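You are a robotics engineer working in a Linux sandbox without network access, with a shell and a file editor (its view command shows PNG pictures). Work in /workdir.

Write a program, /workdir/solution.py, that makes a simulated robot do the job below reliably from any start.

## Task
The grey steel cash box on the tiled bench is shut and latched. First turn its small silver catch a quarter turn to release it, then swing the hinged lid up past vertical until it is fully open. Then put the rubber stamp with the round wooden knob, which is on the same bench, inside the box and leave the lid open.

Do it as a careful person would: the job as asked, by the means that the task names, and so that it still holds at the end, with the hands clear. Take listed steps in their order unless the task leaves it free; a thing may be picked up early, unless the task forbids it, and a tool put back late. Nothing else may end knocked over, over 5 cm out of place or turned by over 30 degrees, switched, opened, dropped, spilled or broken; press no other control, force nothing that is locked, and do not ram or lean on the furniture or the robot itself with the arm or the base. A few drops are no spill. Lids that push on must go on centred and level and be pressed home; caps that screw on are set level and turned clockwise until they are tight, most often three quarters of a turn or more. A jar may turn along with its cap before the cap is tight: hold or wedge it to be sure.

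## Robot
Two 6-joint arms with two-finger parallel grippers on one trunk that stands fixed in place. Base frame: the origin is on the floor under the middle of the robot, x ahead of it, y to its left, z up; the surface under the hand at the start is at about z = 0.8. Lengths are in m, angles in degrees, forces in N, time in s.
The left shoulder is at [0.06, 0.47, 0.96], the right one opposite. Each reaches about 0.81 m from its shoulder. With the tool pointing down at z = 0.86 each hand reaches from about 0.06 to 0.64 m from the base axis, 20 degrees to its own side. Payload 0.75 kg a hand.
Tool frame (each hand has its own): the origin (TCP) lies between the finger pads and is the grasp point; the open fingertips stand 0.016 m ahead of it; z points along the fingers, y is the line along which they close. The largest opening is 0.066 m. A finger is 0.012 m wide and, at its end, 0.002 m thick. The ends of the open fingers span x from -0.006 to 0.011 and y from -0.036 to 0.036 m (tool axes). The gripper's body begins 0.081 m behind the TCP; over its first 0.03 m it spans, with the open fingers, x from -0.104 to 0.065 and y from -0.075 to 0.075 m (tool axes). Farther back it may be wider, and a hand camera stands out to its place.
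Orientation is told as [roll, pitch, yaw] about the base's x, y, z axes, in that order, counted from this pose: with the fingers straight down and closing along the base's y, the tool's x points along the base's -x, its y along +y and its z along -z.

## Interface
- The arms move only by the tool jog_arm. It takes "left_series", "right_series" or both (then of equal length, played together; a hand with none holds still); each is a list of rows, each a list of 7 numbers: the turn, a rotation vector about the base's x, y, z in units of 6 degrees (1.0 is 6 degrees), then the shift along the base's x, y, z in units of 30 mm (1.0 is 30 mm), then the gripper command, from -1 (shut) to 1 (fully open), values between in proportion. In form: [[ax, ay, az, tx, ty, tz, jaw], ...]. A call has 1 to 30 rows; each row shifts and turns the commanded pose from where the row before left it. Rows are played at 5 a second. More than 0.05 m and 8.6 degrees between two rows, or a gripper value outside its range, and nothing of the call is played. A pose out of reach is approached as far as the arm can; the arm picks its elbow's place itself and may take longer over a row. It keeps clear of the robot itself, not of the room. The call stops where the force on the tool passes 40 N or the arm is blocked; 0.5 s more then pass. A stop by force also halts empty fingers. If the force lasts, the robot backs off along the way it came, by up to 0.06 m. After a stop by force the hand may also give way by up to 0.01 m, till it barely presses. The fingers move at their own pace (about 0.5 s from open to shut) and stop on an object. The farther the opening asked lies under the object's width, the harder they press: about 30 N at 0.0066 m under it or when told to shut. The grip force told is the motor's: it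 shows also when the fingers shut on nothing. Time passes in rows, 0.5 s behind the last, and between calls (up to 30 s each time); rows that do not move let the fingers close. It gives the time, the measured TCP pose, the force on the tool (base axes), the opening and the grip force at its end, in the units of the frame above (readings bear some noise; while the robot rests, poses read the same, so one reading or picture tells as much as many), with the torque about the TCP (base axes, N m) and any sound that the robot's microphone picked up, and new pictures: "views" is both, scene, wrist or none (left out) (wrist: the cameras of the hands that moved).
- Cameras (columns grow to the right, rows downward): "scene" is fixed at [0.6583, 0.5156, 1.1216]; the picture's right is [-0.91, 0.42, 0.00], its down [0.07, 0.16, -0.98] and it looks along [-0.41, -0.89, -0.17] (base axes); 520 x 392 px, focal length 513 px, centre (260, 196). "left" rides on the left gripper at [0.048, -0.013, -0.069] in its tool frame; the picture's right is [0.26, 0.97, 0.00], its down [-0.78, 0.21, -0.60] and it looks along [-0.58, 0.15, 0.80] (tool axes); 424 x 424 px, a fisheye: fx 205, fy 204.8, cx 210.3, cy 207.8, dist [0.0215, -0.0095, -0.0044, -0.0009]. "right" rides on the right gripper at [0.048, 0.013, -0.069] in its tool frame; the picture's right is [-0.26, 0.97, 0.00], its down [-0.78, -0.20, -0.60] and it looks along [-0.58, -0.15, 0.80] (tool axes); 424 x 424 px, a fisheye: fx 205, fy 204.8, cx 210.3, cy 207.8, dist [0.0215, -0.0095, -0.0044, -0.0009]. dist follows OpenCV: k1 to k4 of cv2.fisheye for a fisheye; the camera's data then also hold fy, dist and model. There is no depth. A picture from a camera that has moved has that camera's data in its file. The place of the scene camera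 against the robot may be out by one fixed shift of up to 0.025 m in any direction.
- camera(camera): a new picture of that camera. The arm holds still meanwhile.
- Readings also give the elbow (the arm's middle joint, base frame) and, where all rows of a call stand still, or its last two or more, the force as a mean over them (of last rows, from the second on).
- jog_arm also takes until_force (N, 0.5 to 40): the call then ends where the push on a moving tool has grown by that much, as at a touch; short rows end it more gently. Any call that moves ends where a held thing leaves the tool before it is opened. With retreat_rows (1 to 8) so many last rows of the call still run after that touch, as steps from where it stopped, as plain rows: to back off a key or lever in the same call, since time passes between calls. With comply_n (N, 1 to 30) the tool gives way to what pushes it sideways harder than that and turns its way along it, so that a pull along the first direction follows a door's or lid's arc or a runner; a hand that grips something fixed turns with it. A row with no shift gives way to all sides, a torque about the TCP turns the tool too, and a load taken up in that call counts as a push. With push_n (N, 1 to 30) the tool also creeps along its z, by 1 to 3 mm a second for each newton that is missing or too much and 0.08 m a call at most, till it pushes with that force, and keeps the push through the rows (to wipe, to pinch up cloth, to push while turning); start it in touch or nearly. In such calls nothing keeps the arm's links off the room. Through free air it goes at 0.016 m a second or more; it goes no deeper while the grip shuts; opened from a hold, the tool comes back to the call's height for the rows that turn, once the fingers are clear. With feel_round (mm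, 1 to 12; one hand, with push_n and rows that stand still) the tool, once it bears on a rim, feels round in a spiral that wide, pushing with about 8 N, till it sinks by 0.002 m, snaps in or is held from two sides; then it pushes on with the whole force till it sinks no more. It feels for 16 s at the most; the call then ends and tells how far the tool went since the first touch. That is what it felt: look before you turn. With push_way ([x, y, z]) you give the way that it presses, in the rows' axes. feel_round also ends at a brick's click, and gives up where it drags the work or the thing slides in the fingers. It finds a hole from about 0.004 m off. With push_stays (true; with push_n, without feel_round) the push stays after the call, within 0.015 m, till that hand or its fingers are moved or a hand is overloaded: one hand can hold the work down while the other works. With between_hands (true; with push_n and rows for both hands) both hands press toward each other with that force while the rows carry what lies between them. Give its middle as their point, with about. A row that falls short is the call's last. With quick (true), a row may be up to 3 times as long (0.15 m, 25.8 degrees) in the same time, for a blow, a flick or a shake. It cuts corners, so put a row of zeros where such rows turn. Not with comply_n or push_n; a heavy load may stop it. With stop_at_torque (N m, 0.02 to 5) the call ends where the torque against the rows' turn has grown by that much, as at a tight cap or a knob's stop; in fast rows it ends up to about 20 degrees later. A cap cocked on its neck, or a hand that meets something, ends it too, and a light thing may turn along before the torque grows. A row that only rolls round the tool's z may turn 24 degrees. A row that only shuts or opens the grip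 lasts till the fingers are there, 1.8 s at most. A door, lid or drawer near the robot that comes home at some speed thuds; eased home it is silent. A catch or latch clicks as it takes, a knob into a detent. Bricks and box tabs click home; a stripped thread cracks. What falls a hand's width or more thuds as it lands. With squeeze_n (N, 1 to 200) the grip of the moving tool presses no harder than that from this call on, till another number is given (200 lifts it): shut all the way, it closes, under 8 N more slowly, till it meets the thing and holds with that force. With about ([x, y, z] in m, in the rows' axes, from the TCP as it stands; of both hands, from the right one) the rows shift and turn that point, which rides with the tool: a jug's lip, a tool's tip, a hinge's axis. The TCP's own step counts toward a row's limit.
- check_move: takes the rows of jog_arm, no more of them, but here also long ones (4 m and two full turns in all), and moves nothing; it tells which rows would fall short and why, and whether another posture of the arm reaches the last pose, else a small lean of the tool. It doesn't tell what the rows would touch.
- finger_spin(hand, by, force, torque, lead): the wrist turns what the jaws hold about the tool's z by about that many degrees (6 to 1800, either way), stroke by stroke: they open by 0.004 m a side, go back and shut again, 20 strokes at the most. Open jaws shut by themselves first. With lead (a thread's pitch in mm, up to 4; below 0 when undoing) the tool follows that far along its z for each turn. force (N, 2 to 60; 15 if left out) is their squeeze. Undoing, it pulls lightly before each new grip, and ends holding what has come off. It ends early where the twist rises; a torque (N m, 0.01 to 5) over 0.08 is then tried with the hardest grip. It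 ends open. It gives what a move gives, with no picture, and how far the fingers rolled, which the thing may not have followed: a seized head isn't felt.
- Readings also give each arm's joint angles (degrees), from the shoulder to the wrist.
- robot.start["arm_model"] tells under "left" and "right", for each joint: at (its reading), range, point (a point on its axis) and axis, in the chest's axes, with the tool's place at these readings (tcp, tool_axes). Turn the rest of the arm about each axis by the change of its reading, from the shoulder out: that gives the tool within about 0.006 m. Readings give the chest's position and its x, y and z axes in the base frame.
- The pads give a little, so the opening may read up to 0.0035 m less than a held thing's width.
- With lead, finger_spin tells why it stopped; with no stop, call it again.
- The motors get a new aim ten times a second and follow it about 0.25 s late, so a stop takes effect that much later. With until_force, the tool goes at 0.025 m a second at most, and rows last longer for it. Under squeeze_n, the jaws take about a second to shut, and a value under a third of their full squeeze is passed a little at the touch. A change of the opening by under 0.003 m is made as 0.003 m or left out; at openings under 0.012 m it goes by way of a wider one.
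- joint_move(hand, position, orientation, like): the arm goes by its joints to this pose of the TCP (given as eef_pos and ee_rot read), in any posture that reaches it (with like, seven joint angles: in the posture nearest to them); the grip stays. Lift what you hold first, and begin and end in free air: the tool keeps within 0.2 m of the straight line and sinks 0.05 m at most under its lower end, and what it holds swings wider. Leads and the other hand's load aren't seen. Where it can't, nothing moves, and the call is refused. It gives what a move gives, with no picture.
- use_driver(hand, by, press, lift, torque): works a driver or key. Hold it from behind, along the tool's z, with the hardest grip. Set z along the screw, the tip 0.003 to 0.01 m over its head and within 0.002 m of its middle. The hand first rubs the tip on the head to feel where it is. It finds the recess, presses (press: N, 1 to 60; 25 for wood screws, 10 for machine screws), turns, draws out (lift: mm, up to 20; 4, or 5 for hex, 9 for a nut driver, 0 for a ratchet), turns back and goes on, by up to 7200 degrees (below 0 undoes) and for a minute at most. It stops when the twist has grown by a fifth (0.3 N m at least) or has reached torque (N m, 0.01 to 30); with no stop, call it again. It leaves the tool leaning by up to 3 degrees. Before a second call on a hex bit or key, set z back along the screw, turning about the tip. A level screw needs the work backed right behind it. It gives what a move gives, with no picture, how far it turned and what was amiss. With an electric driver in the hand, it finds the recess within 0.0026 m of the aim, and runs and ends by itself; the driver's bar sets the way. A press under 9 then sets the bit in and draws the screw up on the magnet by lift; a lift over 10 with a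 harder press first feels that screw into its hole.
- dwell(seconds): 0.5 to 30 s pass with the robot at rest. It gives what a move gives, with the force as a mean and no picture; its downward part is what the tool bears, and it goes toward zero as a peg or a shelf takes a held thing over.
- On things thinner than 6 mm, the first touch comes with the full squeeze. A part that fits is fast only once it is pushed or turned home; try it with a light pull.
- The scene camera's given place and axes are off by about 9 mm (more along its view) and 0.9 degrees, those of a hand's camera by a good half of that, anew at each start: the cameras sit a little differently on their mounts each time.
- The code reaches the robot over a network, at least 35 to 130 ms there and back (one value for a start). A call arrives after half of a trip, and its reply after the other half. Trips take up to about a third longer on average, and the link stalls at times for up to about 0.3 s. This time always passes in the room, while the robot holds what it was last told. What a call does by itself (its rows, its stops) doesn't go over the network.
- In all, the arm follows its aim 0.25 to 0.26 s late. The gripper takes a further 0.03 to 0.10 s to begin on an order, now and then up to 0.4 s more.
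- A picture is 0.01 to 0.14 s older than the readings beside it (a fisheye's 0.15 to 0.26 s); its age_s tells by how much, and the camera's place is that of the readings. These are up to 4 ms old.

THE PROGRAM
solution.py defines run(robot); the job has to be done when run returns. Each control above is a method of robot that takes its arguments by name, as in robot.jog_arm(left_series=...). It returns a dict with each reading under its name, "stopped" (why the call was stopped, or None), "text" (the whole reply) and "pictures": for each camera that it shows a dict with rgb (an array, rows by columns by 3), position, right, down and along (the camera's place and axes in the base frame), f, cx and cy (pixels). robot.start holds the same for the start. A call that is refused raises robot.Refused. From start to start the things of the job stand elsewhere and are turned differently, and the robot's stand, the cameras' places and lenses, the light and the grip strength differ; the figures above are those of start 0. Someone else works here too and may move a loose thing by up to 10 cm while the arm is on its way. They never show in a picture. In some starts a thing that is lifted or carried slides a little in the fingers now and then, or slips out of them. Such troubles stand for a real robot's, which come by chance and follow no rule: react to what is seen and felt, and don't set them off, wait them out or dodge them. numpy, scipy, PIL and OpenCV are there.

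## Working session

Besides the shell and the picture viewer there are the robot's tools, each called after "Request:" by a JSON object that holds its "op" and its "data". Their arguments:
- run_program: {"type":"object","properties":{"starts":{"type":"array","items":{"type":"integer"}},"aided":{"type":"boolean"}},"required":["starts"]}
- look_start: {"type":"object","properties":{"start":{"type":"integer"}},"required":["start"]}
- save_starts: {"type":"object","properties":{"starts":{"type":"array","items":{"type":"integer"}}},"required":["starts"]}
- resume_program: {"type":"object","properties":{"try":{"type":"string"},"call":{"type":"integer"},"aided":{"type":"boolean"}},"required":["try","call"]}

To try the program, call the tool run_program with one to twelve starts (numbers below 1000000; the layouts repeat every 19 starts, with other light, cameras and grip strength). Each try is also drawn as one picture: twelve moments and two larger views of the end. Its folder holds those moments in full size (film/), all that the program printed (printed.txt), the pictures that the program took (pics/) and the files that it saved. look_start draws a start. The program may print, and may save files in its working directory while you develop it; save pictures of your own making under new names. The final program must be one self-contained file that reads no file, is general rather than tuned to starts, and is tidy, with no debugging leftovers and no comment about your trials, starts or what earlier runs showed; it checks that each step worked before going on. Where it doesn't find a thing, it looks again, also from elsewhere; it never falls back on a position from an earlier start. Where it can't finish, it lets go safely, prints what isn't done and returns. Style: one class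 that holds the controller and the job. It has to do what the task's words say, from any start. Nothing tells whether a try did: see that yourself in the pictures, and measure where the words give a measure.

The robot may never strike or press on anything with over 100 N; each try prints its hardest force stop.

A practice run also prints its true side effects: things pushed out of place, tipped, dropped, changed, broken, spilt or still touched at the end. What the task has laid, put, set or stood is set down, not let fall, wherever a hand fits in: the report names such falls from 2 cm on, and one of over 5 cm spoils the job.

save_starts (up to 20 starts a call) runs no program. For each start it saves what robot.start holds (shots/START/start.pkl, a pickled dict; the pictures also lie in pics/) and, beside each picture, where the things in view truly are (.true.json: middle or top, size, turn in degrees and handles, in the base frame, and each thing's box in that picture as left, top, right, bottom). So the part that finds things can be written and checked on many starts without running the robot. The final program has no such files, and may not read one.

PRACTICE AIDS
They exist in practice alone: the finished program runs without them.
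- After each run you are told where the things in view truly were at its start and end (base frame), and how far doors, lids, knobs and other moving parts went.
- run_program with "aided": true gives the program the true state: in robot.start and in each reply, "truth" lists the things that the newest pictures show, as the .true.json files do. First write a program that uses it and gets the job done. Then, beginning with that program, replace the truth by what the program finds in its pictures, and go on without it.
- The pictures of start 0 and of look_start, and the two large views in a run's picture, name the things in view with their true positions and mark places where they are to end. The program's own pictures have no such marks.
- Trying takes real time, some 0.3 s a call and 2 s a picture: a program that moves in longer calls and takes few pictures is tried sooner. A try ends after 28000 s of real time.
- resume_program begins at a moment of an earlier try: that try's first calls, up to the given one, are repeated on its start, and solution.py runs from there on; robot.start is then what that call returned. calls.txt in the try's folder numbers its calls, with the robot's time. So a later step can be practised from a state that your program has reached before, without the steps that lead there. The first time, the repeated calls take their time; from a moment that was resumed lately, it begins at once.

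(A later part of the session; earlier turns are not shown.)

View /workdir/pics/m_scene_0.png

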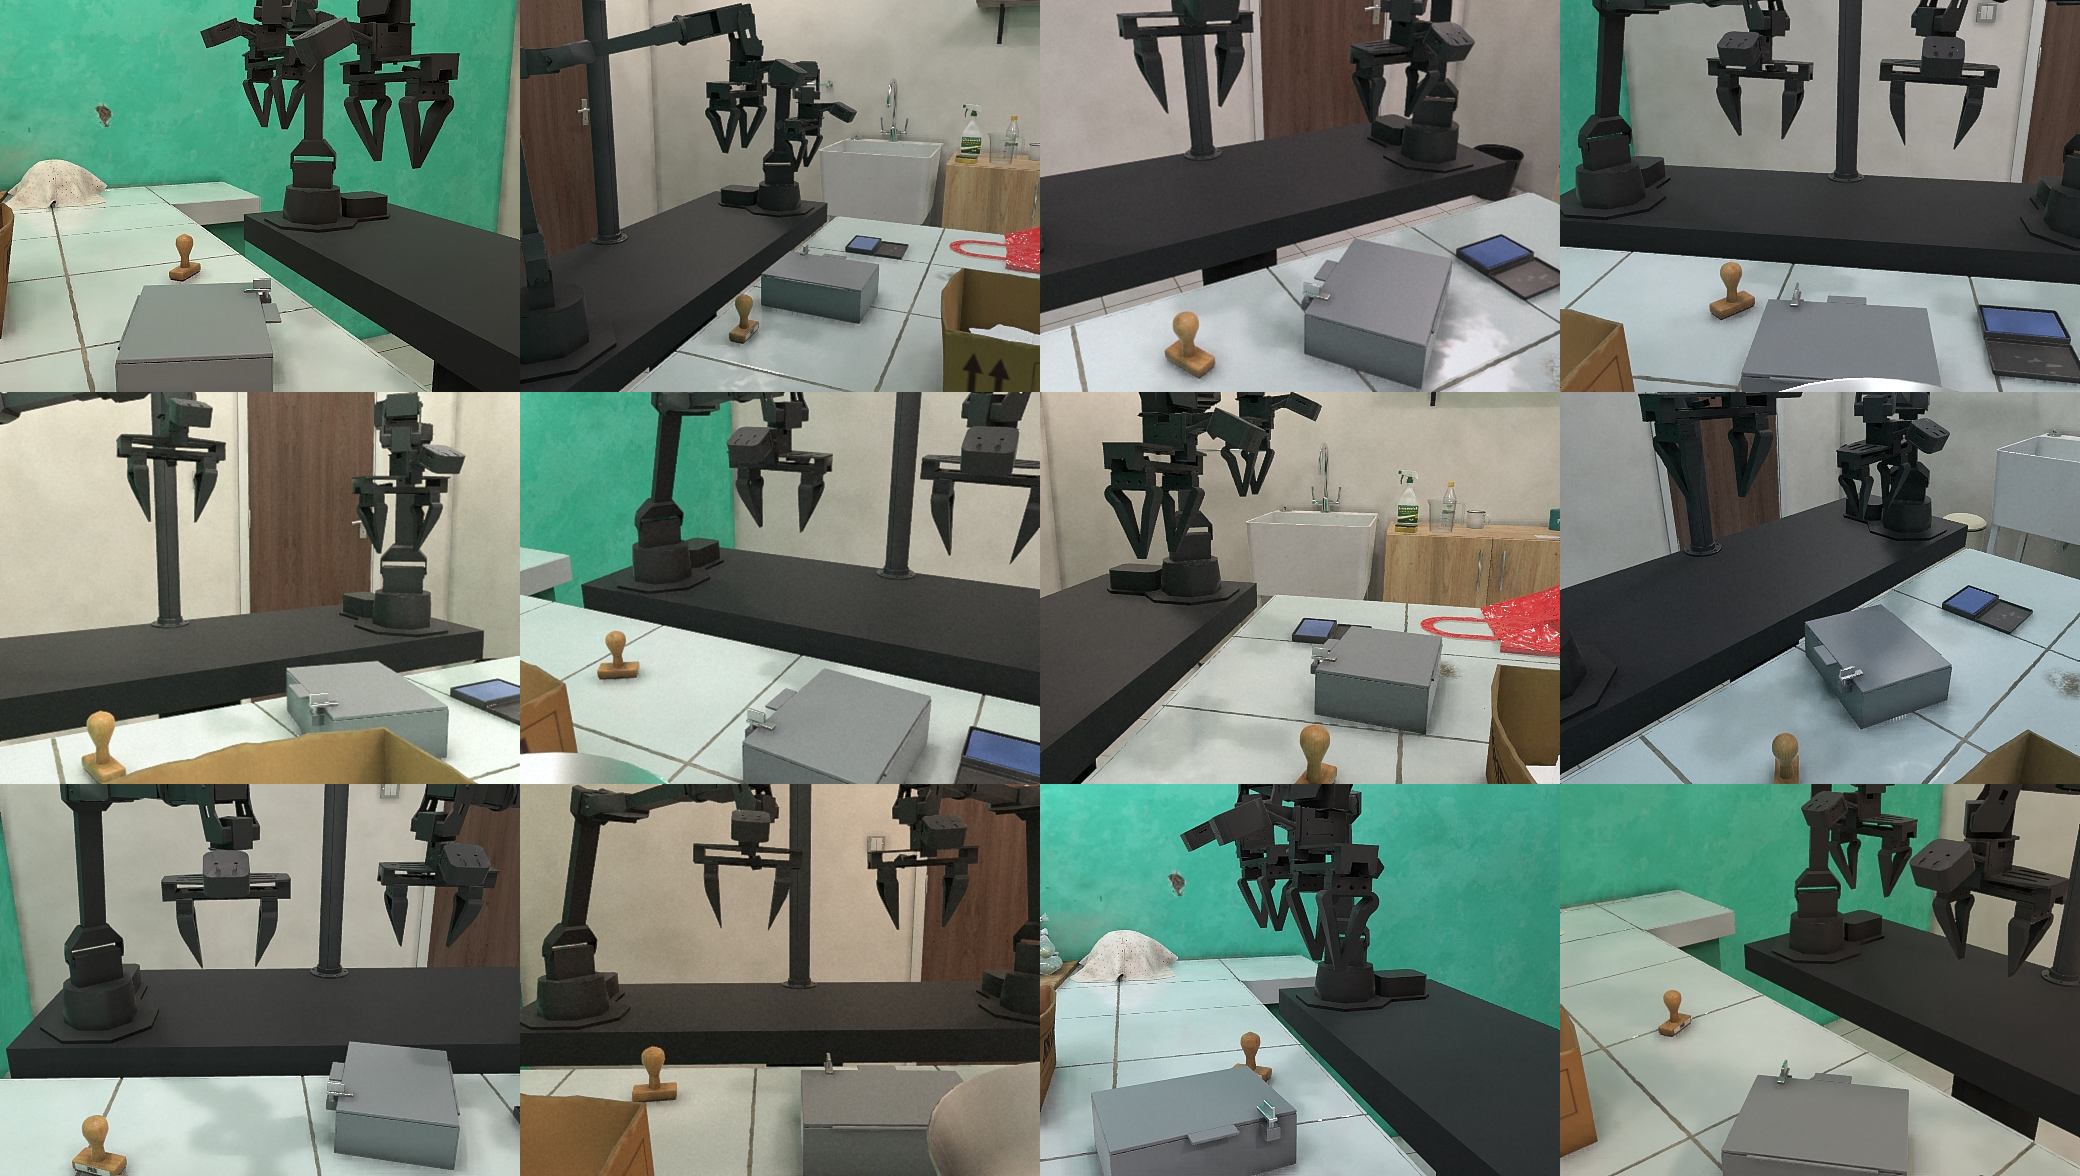

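View /workdir/pics/m_scene_1.png

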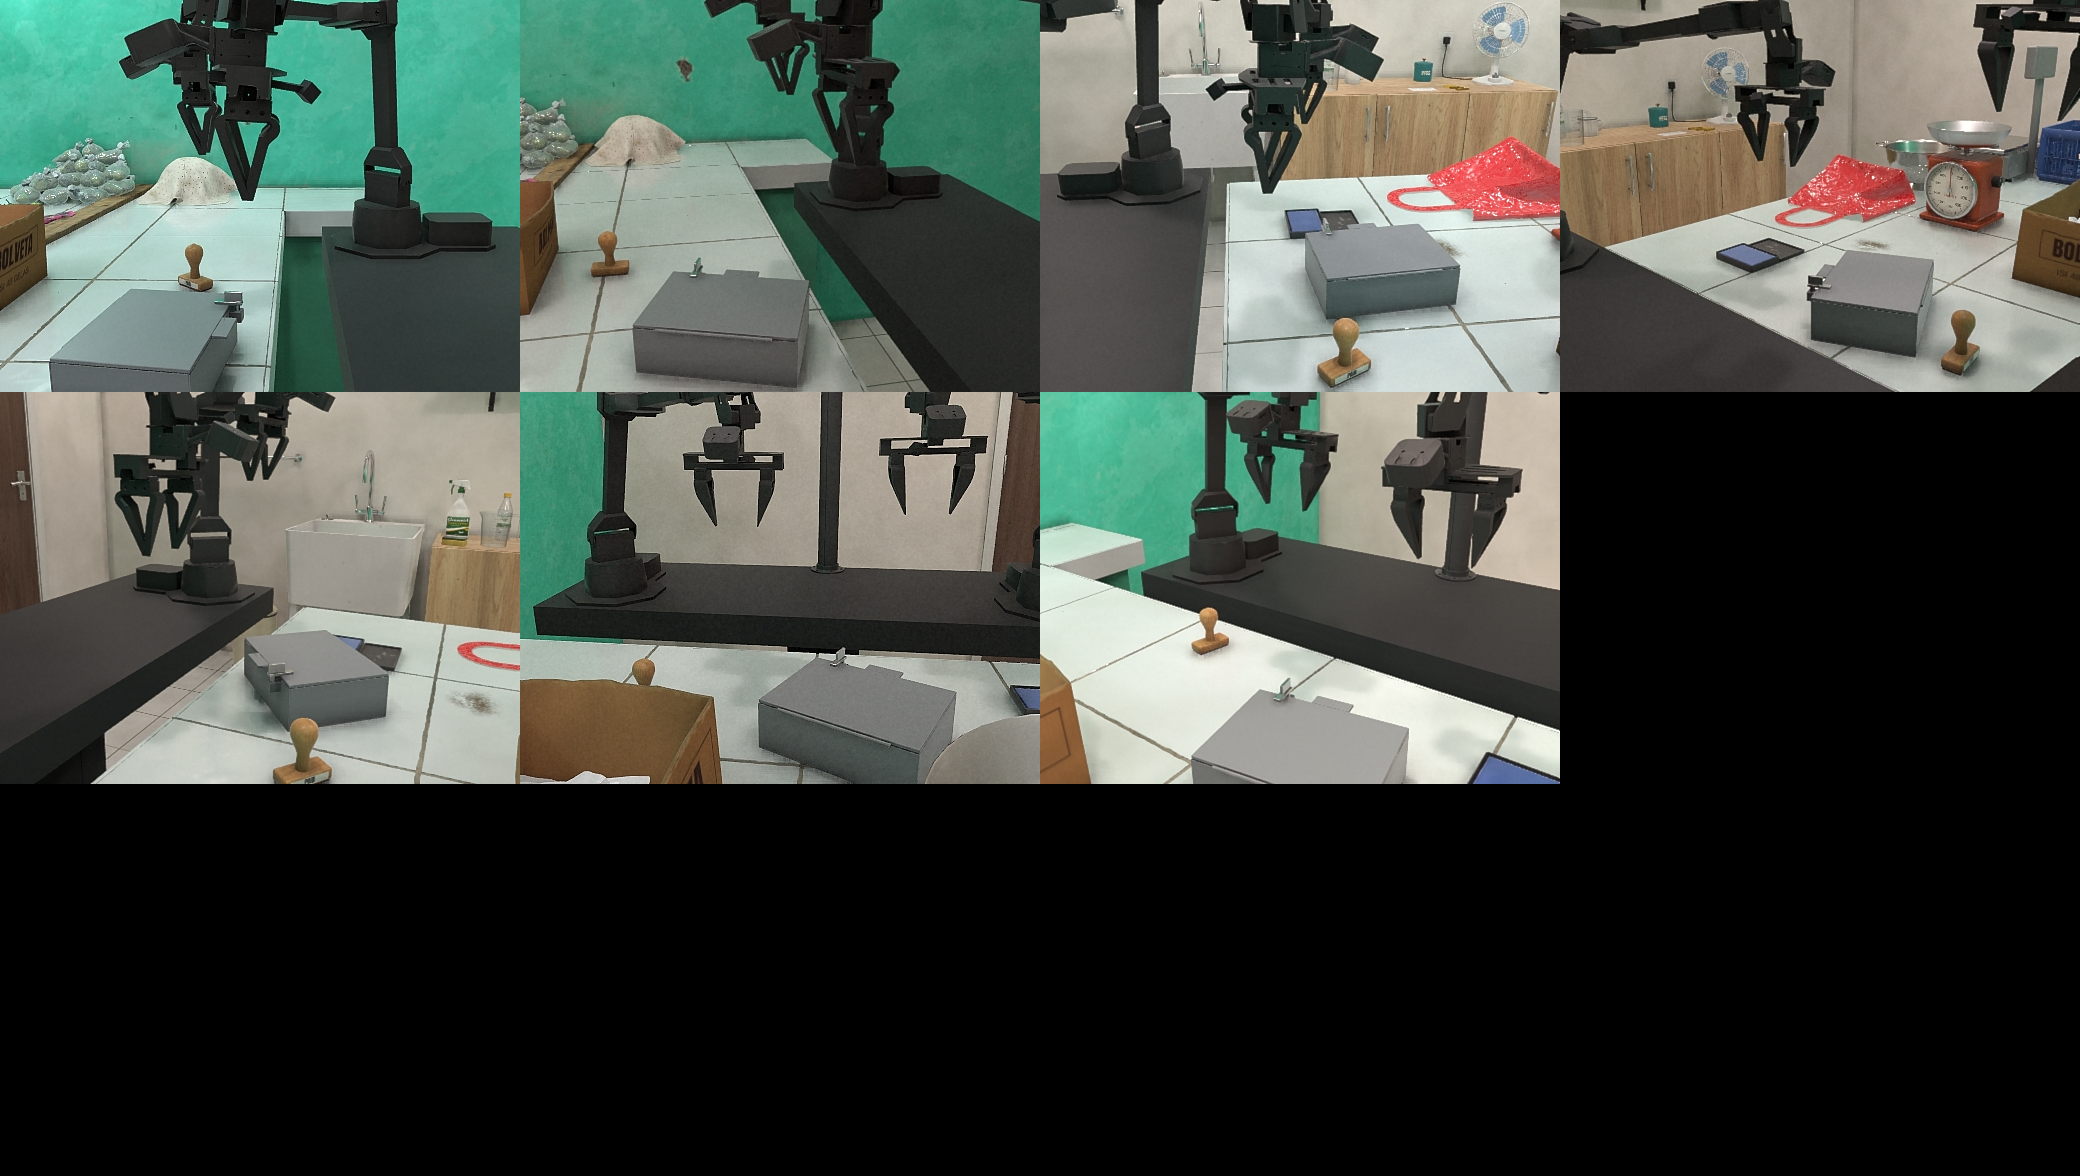

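```bash
cd /workdir; python3 -c "
from PIL import Image
import json
M=Image.new('RGB',(1600,1600))
k=0
for s in [0,2,4,5,6,7,8,10,11,12,13,15,16,17,18,3]:
    T={t['name']:t for t in json.load(open(f'shots/{s}/pics/000_scene.true.json'))['things']}
    b=T['cash box catch']['box']; cx=(b[0]+b[2])//2; cy=(b[1]+b[3])//2
    im=Image.open(f'shots/{s}/pics/000_scene.png').crop((cx-40,cy-30,cx+40,cy+50)).resize((400,400),Image.BICUBIC)
    M.paste(im,((k%4)*400,(k//4)*400)); k+=1
M.save('pics/catchzoom.png')
"
```

```text
(no output)
```

View /workdir/pics/catchzoom.png

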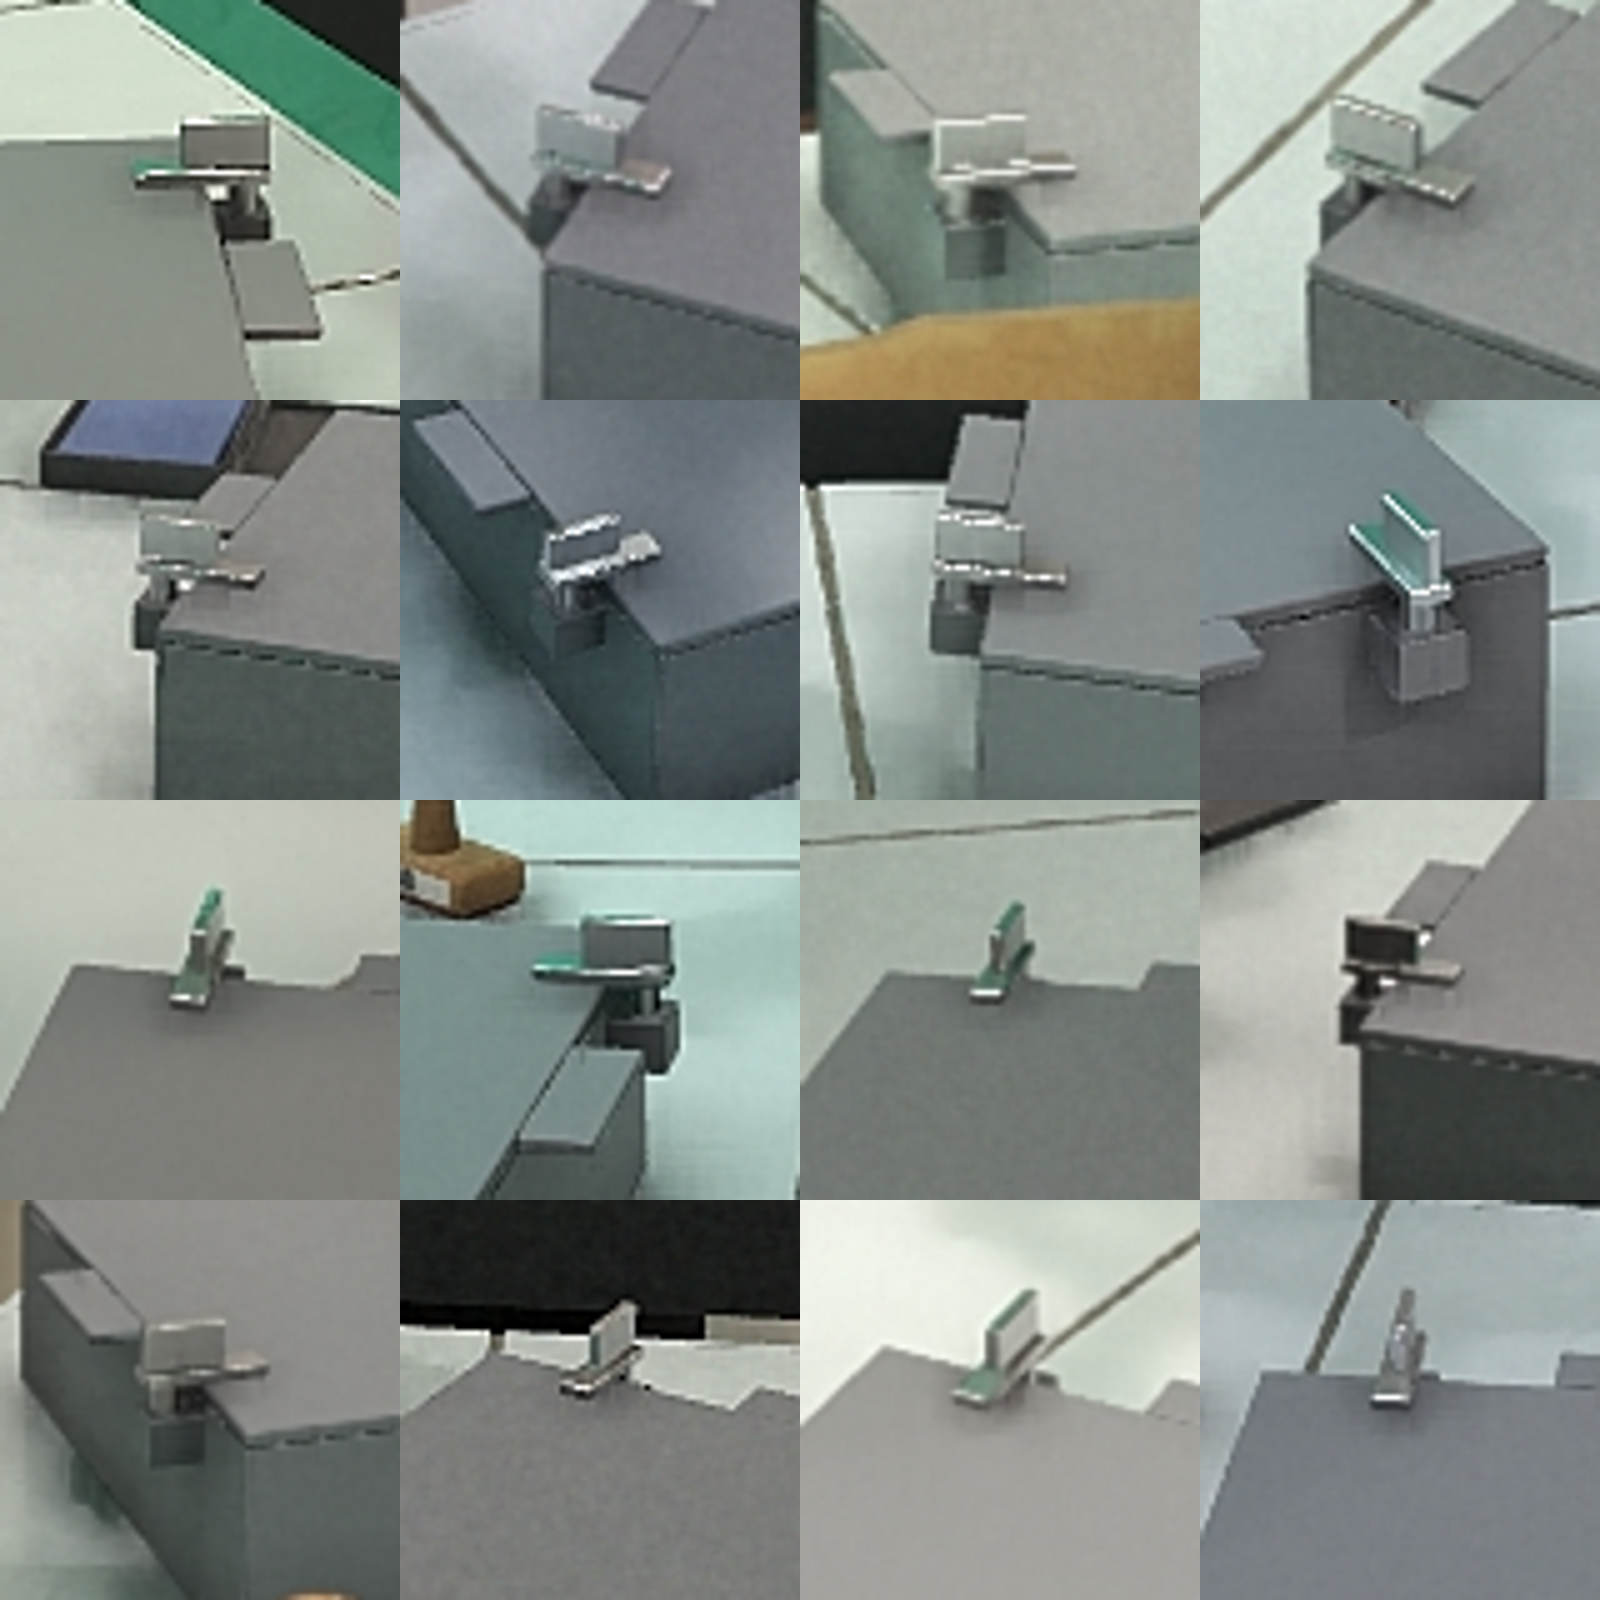

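View /workdir/pics/m_right_0.png

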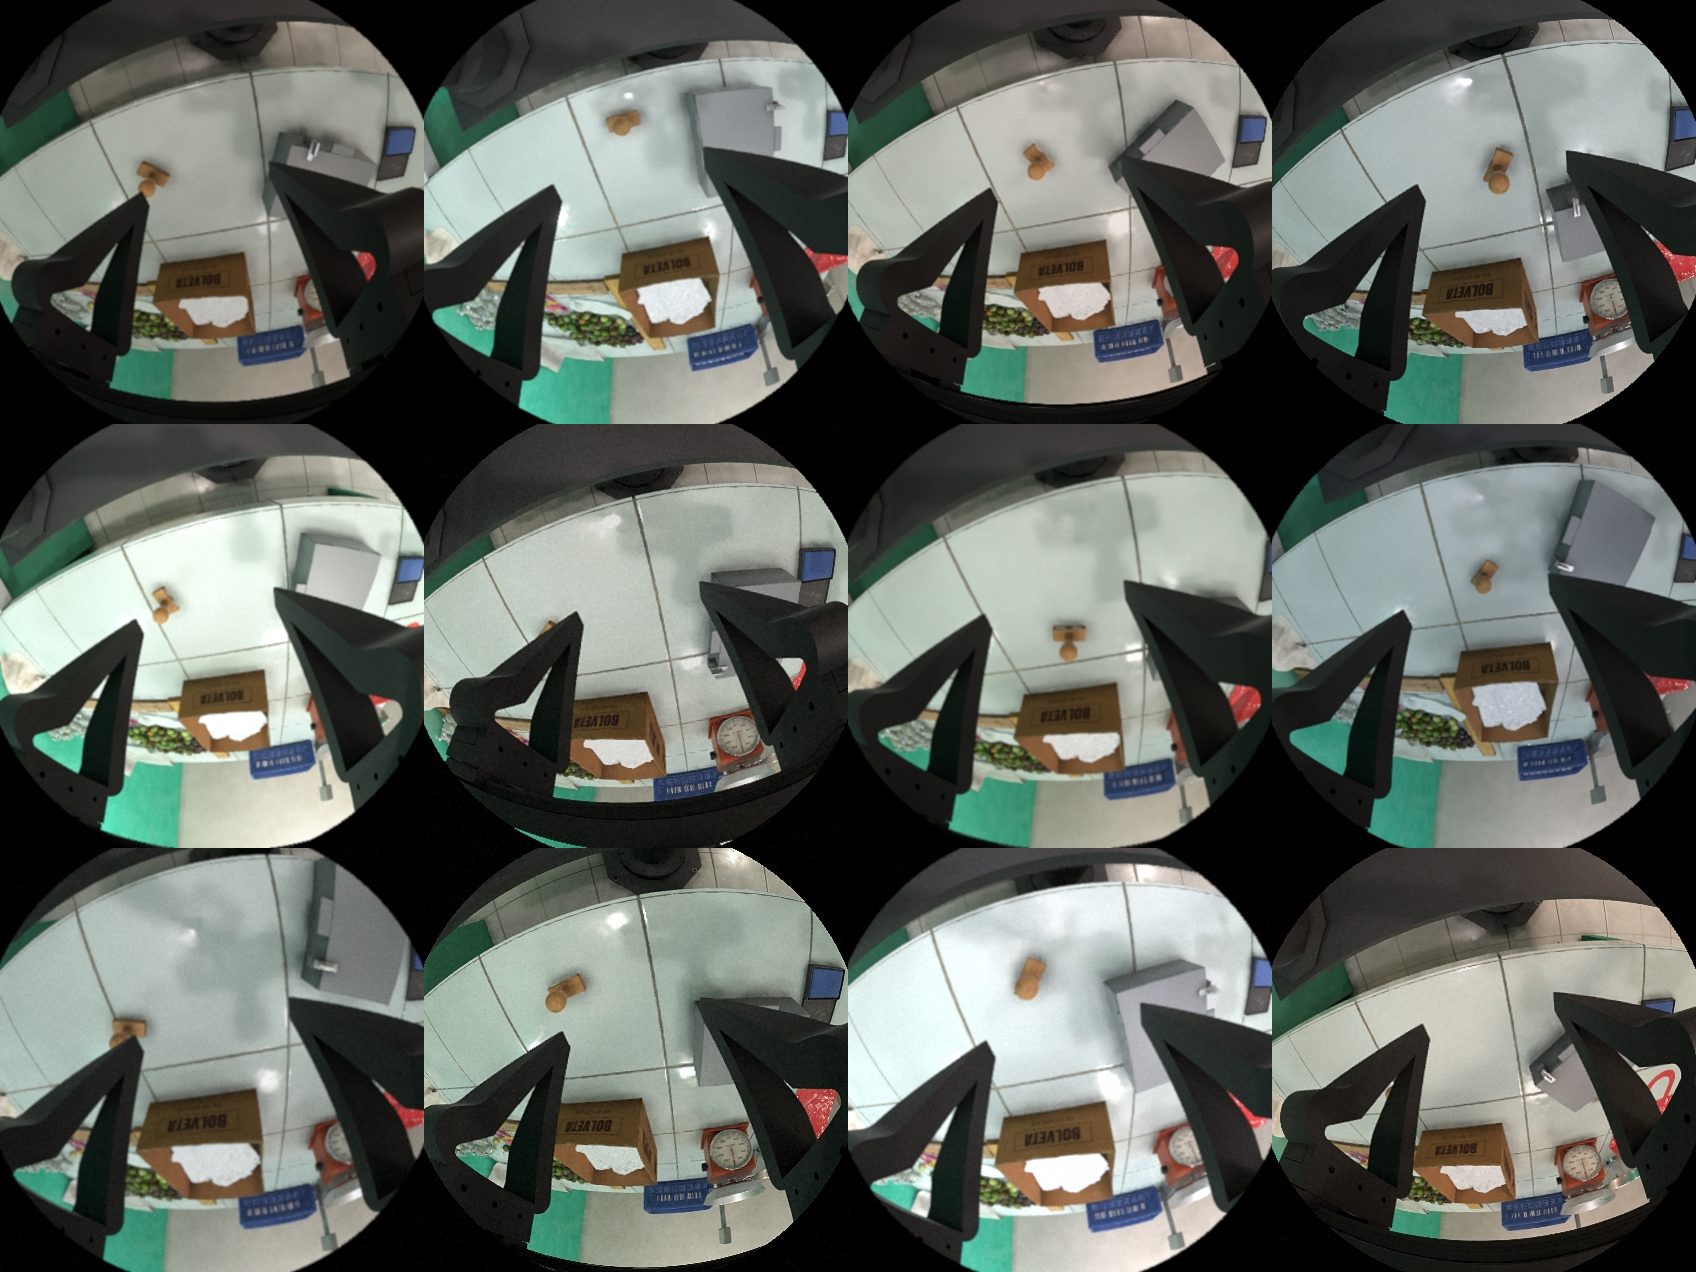

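```bash
mkdir -p /workdir/dev; cd /workdir; cat > dev/base.py <<'EOF'
import numpy as np, pickle, os, time
from scipy.spatial.transform import Rotation as Rot
R0=np.diag([-1.,1.,-1.])
def rv(v): return Rot.from_rotvec(v).as_matrix()
def pose(r,h):
    return np.array(r[h+'_eef_pos']), Rot.from_euler('xyz',r[h+'_ee_rot'],degrees=True).as_matrix()@R0
def rows_between(p0,Ra,p1,Rb,jaw,step=0.03,turn=6.0,nmin=1):
    w=np.degrees(Rot.from_matrix(Rb@Ra.T).as_rotvec()); d=p1-p0
    n=int(max(nmin,np.ceil(np.linalg.norm(d)/step),np.ceil(np.linalg.norm(w)/turn)))
    return [list(w/n/6)+list(d/n/0.03)+[jaw] for _ in range(n)]
def things(r): 
    t=r.get('truth')
    if isinstance(t,dict): t=t.get('things',t)
    return {x['name']:x for x in t}
EOF
cat > dev/e1.py <<'EOF'
def run(robot):
    print(os.getcwd(), os.listdir('.'))
    r=robot.start
    print(r['truth'])
    log=[r]
    T=things(r)
    h='left'
    p,R=pose(r,h)
    c=np.array(T['cash box catch']['pivot'])
    def go(p1,R1,jaw=1,views='wrist',**k):
        nonlocal p,R,r
        rows=rows_between(p,R,p1,R1,jaw)
        t=time.time()
        r=robot.jog_arm(**{h+'_series':rows},views=views,**k)
        p,R=p1,R1
        pm,Rm=pose(r,h)
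        print('cmd',p1.round(4),'err',((pm-p1)*1000).round(1),np.degrees(Rot.from_matrix(Rm@R1.T).as_rotvec()).round(1),r['time_s'],round(time.time()-t,1),r['stopped'],r[h+'_contact_force'])
        log.append(r)
    rr=robot.jog_arm(right_series=[[0,0,0,0,-1,0,1]]*5,views='none')
    print(rr['text']); print({k:v for k,v in rr.items() if k not in('text',)})
    go(np.array([0.36,0.02,1.0]),R0)
    print(r['text'])
    go(np.array([0.36,0.02,1.0]),R0,views='none')
    go(np.array([0.36,0.02,1.0]),R0,views='none')
    go(c+[0,0,0.08],R0)
    Rz=rv([0,0,np.radians(-19)])@R0
    go(c+[0,0,0.055],Rz)
    go(c+[0,0,0.055],Rz,jaw=0)
    go(c+[0,0,0.055],Rz,jaw=-1)
    for dz in [0.002]*4+[-0.002]*4:
        go(p+[0,0,dz],Rz,jaw=-1,views='none')
    for dz in [0.002]*4+[-0.002]*4:
        go(p+[dz,0,0],Rz,jaw=-1,views='none')
    for dz in [0.002]*4+[-0.002]*4:
        go(p+[0,dz,0],Rz,jaw=-1,views='none')
    go(c+[0,0,0.06],rv([0,0,np.radians(70)])@R0)
    go(c+[0,0.06,0.06],rv([0,0,np.radians(-100)])@R0)
    go(c+[-0.04,0.05,0.06],rv([0,0,np.radians(-19)])@rv([0,-0.6,0])@R0,views='both')
    x=robot.check_move(left_series=[[0,0,0,10,0,0,1]]); print(x)
    x=robot.camera(camera='left'); print({k:v for k,v in x.items() if k!='pictures'}); log.append(x)
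    pickle.dump(log,open('log.pkl','wb'))
EOF
cat dev/base.py dev/e1.py > solution.py
```

```text
(no output)
```

Request:
{"op": "run_program", "data": {"starts": [0], "aided": true}}

```text
start 0: the program ran to its end; ended at 41 s after 37 calls; force stops 0; side effects: none; picture: runs/003_start0/film.png
truly, at the start (base frame, m): cash box catch middle [0.388, -0.03, 0.873], turned to -0.0 degrees (shut 0.0, open 90.0); cash box lid middle [0.479, 0.007, 0.865], turned to -0.0 degrees (shut 0.0, open 100.0); rubber stamp middle [0.407, -0.314, 0.839], turned 43.0 degrees; cash box middle [0.475, 0.008, 0.834], turned 161.0 degrees; ink pad middle [0.46, 0.25, 0.808], turned -90.0 degrees
truly, at the end (base frame, m): cash box catch middle [0.388, -0.03, 0.873], turned to -0.0 degrees (shut 0.0, open 90.0); cash box lid middle [0.479, 0.007, 0.865], turned to -0.0 degrees (shut 0.0, open 100.0); rubber stamp middle [0.407, -0.314, 0.839], turned 43.0 degrees; cash box middle [0.475, 0.008, 0.834], turned 161.0 degrees; ink pad middle [0.46, 0.25, 0.808], turned -90.0 degrees
truly, parts that move: cash box catch turns from 0 (shut) to 90 (open) degrees: -0 at the start, -0 to -0 on the way, -0 at the end; cash box lid turns from 0 (shut) to 100 (open) degrees: -0 at the start, -0 to -0 on the way, -0 at the end
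 None [-19.3, 29.9, -8.6]
cmd [ 0.381 -0.028  0.929] err [-9.8 22.1 19.1] [ 0.9 -0.4 -0.4] 31.3 2.9 None [-14.5, 22.3, -5.8]
cmd [0.381 0.032 0.929] err [-9.7 21.1  4.7] [1.7 2.7 0.1] 37.7 5.1 None [17.0, -24.2, 2.6]
cmd [0.341 0.022 0.929] err [-9.6 20.7 11.1] [ 0.7  1.  -0.6] 41.3 2.9 None [8.2, -16.3, -1.7]
{'stopped': None, 'text': 'left hand would fall short: row 1 (row 1: the arm is stretched; short by 0.024 m and 0.0 degrees; no clear posture reaches the last pose from here; it does with the tool turned by [-10.0, -28.0, 0.0] degrees about the base axes)', 'left hand would fall short': 'row 1 (row 1: the arm is stretched; short by 0.024 m and 0.0 degrees; no clear posture reaches the last pose from here; it does with the tool turned by [-10.0, -28.0, 0.0] degrees about the base axes)', 'truth': [{'name': 'cash box catch', 'centre': [0.388, -0.03, 0.873], 'moves': 'turns', 'axis': [0.0, 0.0, 1.0], 'pivot': [0.381, -0.028, 0.869], 'now': -0.0, 'shut_open': [0.0, 90.0]}, {'name': 'cash box lid', 'centre': [0.479, 0.007, 0.865], 'moves': 'turns', 'axis': [0.32, 0.95, 0.0], 'pivot': [0.553, -0.018, 0.863], 'now': -0.0, 'shut_open': [0.0, 100.0]}, {'name': 'rubber stamp', 'centre': [0.407, -0.314, 0.839], 'size': [0.062, 0.032, 0.078], 'yaw': 43.0, 'tilt': 0, 'foot_top_z': [0.8, 0.878], 'handles': [[0.407, -0.314, 0.861]]}, {'name': 'cash box', 'centre': [0.475, 0.008, 0.834], 'size': [0.169, 0.2, 0.067], 'yaw': 161.0, 'tilt': 0, 'foot_top_z': [0.8, 0.867]}, {'name': 'ink pad', 'centre': [0.46, 0.25, 0.808], 'size': [0.11, 0.144, 0.016], 'yaw': -90.0, 'tilt': 0, 'foot_top_z': [0.8, 0.816]}], 'pictures': {}}
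{'stopped': None, 'text': 'taken', 'taken': '', 'truth': [{'name': 'cash box catch', 'centre': [0.388, -0.03, 0.873], 'moves': 'turns', 'axis': [0.0, 0.0, 1.0], 'pivot': [0.381, -0.028, 0.869], 'now': -0.0, 'shut_open': [0.0, 90.0]}, {'name': 'cash box lid', 'centre': [0.479, 0.007, 0.865], 'moves': 'turns', 'axis': [0.32, 0.95, 0.0], 'pivot': [0.553, -0.018, 0.863], 'now': -0.0, 'shut_open': [0.0, 100.0]}, {'name': 'rubber stamp', 'centre': [0.407, -0.314, 0.839], 'size': [0.062, 0.032, 0.078], 'yaw': 43.0, 'tilt': 0, 'foot_top_z': [0.8, 0.878], 'handles': [[0.407, -0.314, 0.861]]}, {'name': 'cash box', 'centre': [0.475, 0.008, 0.834], 'size': [0.169, 0.2, 0.067], 'yaw': 161.0, 'tilt': 0, 'foot_top_z': [0.8, 0.867]}, {'name': 'ink pad', 'centre': [0.46, 0.25, 0.808], 'size': [0.11, 0.144, 0.016], 'yaw': -90.0, 'tilt': 0, 'foot_top_z': [0.8, 0.816]}]}
```

```bash
cd /workdir; ls runs/003_start0 runs/003_start0/pics; cut -c1-900 runs/003_start0/printed.txt | head -80; cat runs/003_start0/calls.txt | cut -c1-200 | head
```

```text
runs/003_start0:
calls.txt
film
film.png
log.pkl
pics
printed.txt
solution.py

runs/003_start0/pics:
000_left.json
000_left.png
000_right.json
000_right.png
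000_scene.json
000_scene.png
002_left.json
002_left.png
005_left.json
005_left.png
007_left.json
007_left.png
008_left.json
008_left.png
009_left.json
009_left.png
038_left.json
038_left.png
039_left.json
039_left.png
041_left.json
041_left.png
041_scene.json
041_scene.png
043_left.json
043_left.png
/workdir/runs/003_start0 ['.link', 'solution.py', 'printed.txt', 'pics']
[{'name': 'cash box catch', 'centre': [0.388, -0.03, 0.873], 'moves': 'turns', 'axis': [0.0, 0.0, 1.0], 'pivot': [0.381, -0.028, 0.869], 'now': -0.0, 'shut_open': [0.0, 90.0]}, {'name': 'cash box lid', 'centre': [0.479, 0.007, 0.865], 'moves': 'turns', 'axis': [0.32, 0.95, 0.0], 'pivot': [0.553, -0.018, 0.863], 'now': -0.0, 'shut_open': [0.0, 100.0]}, {'name': 'rubber stamp', 'centre': [0.407, -0.314, 0.839], 'size': [0.062, 0.032, 0.078], 'yaw': 43.0, 'tilt': 0, 'foot_top_z': [0.8, 0.878], 'handles': [[0.407, -0.314, 0.861]]}, {'name': 'cash box', 'centre': [0.475, 0.008, 0.834], 'size': [0.169, 0.2, 0.067], 'yaw': 161.0, 'tilt': 0, 'foot_top_z': [0.8, 0.867]}, {'name': 'ink pad', 'centre': [0.46, 0.25, 0.808], 'size': [0.11, 0.144, 0.016], 'yaw': -90.0, 'tilt': 0, 'foot_top_z': [0.8, 0.816]}]
time_s: 1.6
left_eef_pos: [0.2779, 0.0812, 1.0524]
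left_ee_rot: [0.6, 0.5, -0.1]
left_contact_force: [0.3, -2.0, 1.7]
left_ft_torque: [0.22, 0.02, 0.07]
left_finger_gap: 0.0659
left_grip_force: 0.1
left_joint angles: [60.6, 18.1, 0.0, 67.1, 0.2, 95.6, 60.5]
left_elbow: [0.133, 0.34, 1.227]
right_eef_pos: [0.3035, -0.3319, 1.0824]
right_ee_rot: [-0.6, 0.6, 0.1]
right_contact_force: [11.3, 7.4, 6.7]
right_ft_torque: [-0.16, 0.1, -0.05]
right_finger_gap: 0.0659
right_grip_force: 0.1
right_joint angles: [29.7, -14.3, 0.0, 101.1, -0.2, 94.1, 29.5]
right_elbow: [0.0461, -0.4779, 1.2648]
right joints allow a turn about the tool's z of: [140.0, -200.0]
chest position: [0.0, 0.0001, 0.9601]
chest axes: [[1.0, 0.0, 0.0], [0.0, 1.0, 0.0], [0.0, 0.0, 1.0]]
{'stopped': None, 'time_s': 1.6, 'left_eef_pos': [0.2779, 0.0812, 1.0524], 'left_ee_rot': [0.6, 0.5, -0.1], 'left_contact_force': [0.3, -2.0, 1.7], 'left_ft_torque': [0.22, 0.02, 0.07], 'left_finger_gap': 0.0659, 'left_grip_force': 0.1, 'left_joint angles': [60.6, 18.1, 0.0, 67.1, 0.2, 95.6, 60.5], 'left_elbow': [0.133, 0.34, 1.227], 'right_eef_pos': [0.3035, -0.3319, 1.0824], 'right_ee_rot': [-0.6, 0.6, 0.1], 'right_contact_force': [11.3, 7.4, 6.7], 'right_ft_torque': [-0.16, 0.1, -0.05], 'right_finger_gap': 0.0659, 'right_grip_force': 0.1, 'right_joint angles': [29.7, -14.3, 0.0, 101.1, -0.2, 94.1, 29.5], 'right_elbow': [0.0461, -0.4779, 1.2648], "right joints allow a turn about the tool's z of": [140.0, -200.0], 'chest position': [0.0, 0.0001, 0.9601], 'chest axes': [[1.0, 0.0, 0.0], [0.0, 1.0, 0.0], [0.0, 0.0, 1.0]], 'truth': [{'name': 'cash box catch', 'centre': [0.388, -0.03, 0.873
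cmd [0.36 0.02 1.  ] err [-3.6  2.1  0.5] [ 0.   0.2 -0.2] 2.9 1.4 None [-18.0, 25.5, -10.7]
time_s: 2.9
left_eef_pos: [0.3564, 0.0221, 1.0005]
left_ee_rot: [0.0, 0.2, -0.2]
left_contact_force: [-18.0, 25.5, -10.7]
left_ft_torque: [-0.36, -0.09, 0.02]
left_finger_gap: 0.0659
left_grip_force: 0.0
left_joint angles: [56.4, 41.3, 0.0, 38.3, 0.2, 100.6, 56.3]
left_elbow: [0.194, 0.268, 1.1462]
right_eef_pos: [0.303, -0.3334, 1.0819]
right_ee_rot: [-0.6, 0.7, 0.0]
right_contact_force: [8.9, 5.9, 4.7]
right_ft_torque: [-0.13, 0.04, 0.0]
right_finger_gap: 0.0659
right_grip_force: 0.1
right_joint angles: [29.4, -14.5, 0.0, 101.4, -0.1, 94.1, 29.3]
right_elbow: [0.0451, -0.4791, 1.265]
left joints allow a turn about the tool's z of: [230.0, -110.0]
chest position: [0.0, 0.0001, 0.9601]
chest axes: [[1.0, 0.0, 0.0], [0.0, 1.0, 0.0], [0.0, 0.0, 1.0]]
cmd [0.36 0.02 1.  ] err [-2.6  1.3  0.9] [-0.1  0.1 -0.2] 3.7 0.5 None [-18.1, 27.3, -11.3]
cmd [0.36 0.02 1.  ] err [-2.5  1.2  1. ] [-0.1  0.1 -0.2] 4.5 0.5 None [-16.7, 25.7, -11.0]
cmd [ 0.381 -0.028  0.949] err [-10.   22.2  19.8] [-0.1  0.1 -0.2] 5.5 1.0 None [-8.1, 13.2, -2.5]
cmd [ 0.381 -0.028  0.924] err [-10.6  21.    0.6] [1.4 1.4 0.4] 6.9 1.3 None [20.3, -33.1, 4.7]
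cmd [ 0.381 -0.028  0.924] err [-10.6  21.    0.6] [1.4 1.3 0.1] 7.9 0.9 None [4.9, -8.4, -3.4]
cmd [ 0.381 -0.028  0.924] err [-10.6  21.    0.9] [1.4 1.3 0.1] 8.8 1.0 None [14.8, -22.1, 2.3]
cmd [ 0.381 -0.028  0.926] err [-11.2  21.9  -0.7] [1.6 1.5 0.1] 9.6 0.5 None [-5.6, 7.5, -8.6]
cmd [ 0.381 -0.028  0.928] err [-11.4  22.1  -0.4] [1.6 1.5 0.1] 10.4 0.5 None [-6.5, 8.7, -8.3]
cmd [ 0.381 -0.028  0.93 ] err [-10.6  21.    5.9] [1.  1.  0.1] 11.2 0.5 None [-9.5, 14.9, -8.2]
cmd [ 0.381 -0.028  0.932] err [-11.   21.6   5.1] [1.1 1.2 0.1] 12.0 0.6 None [-9.6, 13.0, -8.9]
cmd [ 0.381 -0.028  0.93 ] err [-10.9  21.5   7.6] [1.  1.1 0.1] 12.8 0.5 None [-9.3, 14.5, -6.8]
cmd [ 0.381 -0.028  0.928] err [-10.7  21.    5.2] [1.1 1.1 0.1] 13.5 0.5 None [17.9, -27.1, 5.1]
cmd [ 0.381 -0.028  0.926] err [-10.6  21.2   6.2] [1.1 1.1 0.1] 14.4 0.6 None [17.9, -26.9, 5.7]
cmd [ 0.381 -0.028  0.924] err [-10.6  21.1   4.2] [1.2 1.2 0.1] 15.2 0.5 None [19.6, -29.3, 5.3]
cmd [ 0.383 -0.028  0.924] err [-12.5  21.1   4.2] [1.1 1.2 0.1] 16.0 0.5 None [3.5, -6.6, -1.5]
cmd [ 0.385 -0.028  0.924] err [-11.9  21.6   9.6] [0.8 1.  0.2] 16.8 0.5 None [-12.6, 17.9, -7.0]
cmd [ 0.387 -0.028  0.924] err [-11.   21.2  19.1] [-0.1  0.4  0.2] 17.5 0.6 None [-18.3, 26.5, -7.8]
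cmd [ 0.389 -0.028  0.924] err [-11.1  20.9  19.5] [-0.1  0.3  0.1] 18.3 0.5 None [-17.6, 25.7, -6.6]
cmd [ 0.387 -0.028  0.924] err [-9.3 21.4 13.9] [0.3 0.6 0.1] 19.1 0.5 None [11.9, -16.3, 6.0]
cmd [ 0.385 -0.028  0.924] err [-8.7 22.2  6.5] [1.  1.  0.1] 19.9 0.5 None [16.2, -24.2, 5.6]
cmd [ 0.383 -0.028  0.924] err [-8.9 22.4  1. ] [1.4 1.4 0.1] 20.6 0.5 None [19.4, -27.3, 3.4]
cmd [ 0.381 -0.028  0.924] err [-8.9 22.1  0.4] [1.5 1.4 0.1] 21.4 0.5 None [22.4, -32.0, 4.6]
cmd [ 0.381 -0.026  0.924] err [-9.9 21.2  0.7] [1.4 1.4 0.1] 22.2 0.5 None [21.9, -33.0, 6.3]
cmd [ 0.381 -0.024  0.924] err [-11.2  20.5   1.2] [1.5 1.4 0.1] 23.0 0.6 None [21.3, -33.5, 4.4]
cmd [ 0.381 -0.022  0.924] err [-11.4  20.3   1.1] [1.4 1.4 0.2] 23.8 0.5 None [21.0, -33.1, 4.1]
cmd [ 0.381 -0.02   0.924] err [-11.   20.8   1.4] [1.5 1.4 0.2] 24.5 0.5 None [21.5, -32.7, 5.4]
cmd [ 0.381 -0.022  0.924] err [-11.   22.9   1.6] [1.5 1.4 0.2] 25.3 0.5 None [-6.6, 10.5, -8.9]
cmd [ 0.381 -0.024  0.924] err [-9.7 23.   9.7] [0.7 0.9 0.2] 26.1 0.5 None [-13.5, 20.3, -8.0]
cmd [ 0.381 -0.026  0.924] err [-10.   23.1  15.4] [0.2 0.6 0.1] 26.9 0.5 None [-16.4, 25.3, -6.7]
cmd [ 0.381 -0.028  0.924] err [-9.5 23.1 19.9] [-0.1  0.3  0.1] 27.6 0.5 None [-19.3, 29.9, -8.6]
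cmd [ 0.381 -0.028  0.929] err [-9.8 22.1 19.1] [ 0.9 -0.4 -0.4] 31.3 2.9 None [-14.5, 22.3, -5.8]
cmd [0.381 0.032 0.929] err [-9.7 21.1  4.7] [1.7 2.7 0.1] 37.7 5.1 None [17.0, -24.2, 2.6]
cmd [0.341 0.022 0.929] err [-9.6 20.7 11.1] [ 0.7  1.  -0.6] 41.3 2.9 None [8.2, -16.3, -1.7]
{'stopped': None, 'text': 'left hand would fall short: row 1 (row 1: the arm is stretched; short by 0.024 m and 0.0 degrees; no clear posture reaches the last pose from here; it does with the tool turned by [-10.0, -28.0, 0.0] degrees about the base axes)', 'left hand would fall short': 'row 1 (row 1: the arm is stretched; short by 0.024 m and 0.0 degrees; no clear posture reaches the last pose from here; it does with the tool turned by [-10.0, -28.0, 0.0] degrees about the base axes)', 'truth': [{'name': 'cash box catch', 'centre': [0.388, -0.03, 0.873], 'moves': 'turns', 'axis': [0.0, 0.0, 1.0], 'pivot': [0.381, -0.028, 0.869], 'now': -0.0, 'shut_open': [0.0, 90.0]}, {'name': 'cash box lid', 'centre': [0.479, 0.007, 0.865], 'moves': 'turns', 'axis': [0.32, 0.95, 0.0], 'pivot': [0.553, -0.018, 0.863], 'now': -0.0, 'shut_open': [0.0, 100.0]}, {'name': 'rubber stamp', 'centre': [0.407, -0
{'stopped': None, 'text': 'taken', 'taken': '', 'truth': [{'name': 'cash box catch', 'centre': [0.388, -0.03, 0.873], 'moves': 'turns', 'axis': [0.0, 0.0, 1.0], 'pivot': [0.381, -0.028, 0.869], 'now': -0.0, 'shut_open': [0.0, 90.0]}, {'name': 'cash box lid', 'centre': [0.479, 0.007, 0.865], 'moves': 'turns', 'axis': [0.32, 0.95, 0.0], 'pivot': [0.553, -0.018, 0.863], 'now': -0.0, 'shut_open': [0.0, 100.0]}, {'name': 'rubber stamp', 'centre': [0.407, -0.314, 0.839], 'size': [0.062, 0.032, 0.078], 'yaw': 43.0, 'tilt': 0, 'foot_top_z': [0.8, 0.878], 'handles': [[0.407, -0.314, 0.861]]}, {'name': 'cash box', 'centre':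 [0.475, 0.008, 0.834], 'size': [0.169, 0.2, 0.067], 'yaw': 161.0, 'tilt': 0, 'foot_top_z': [0.8, 0.867]}, {'name': 'ink pad', 'centre': [0.46, 0.25, 0.808], 'size': [0.11, 0.144, 0.016], 'yaw': -90.0, 'tilt': 0, 'foot_top_z': [0.8, 0.816]}]}
1 1.6 s jog_arm
2 2.9 s jog_arm
3 3.7 s jog_arm
4 4.5 s jog_arm
5 5.5 s jog_arm
6 6.9 s jog_arm
7 7.9 s jog_arm
8 8.8 s jog_arm
9 9.6 s jog_arm
10 10.4 s jog_arm
```

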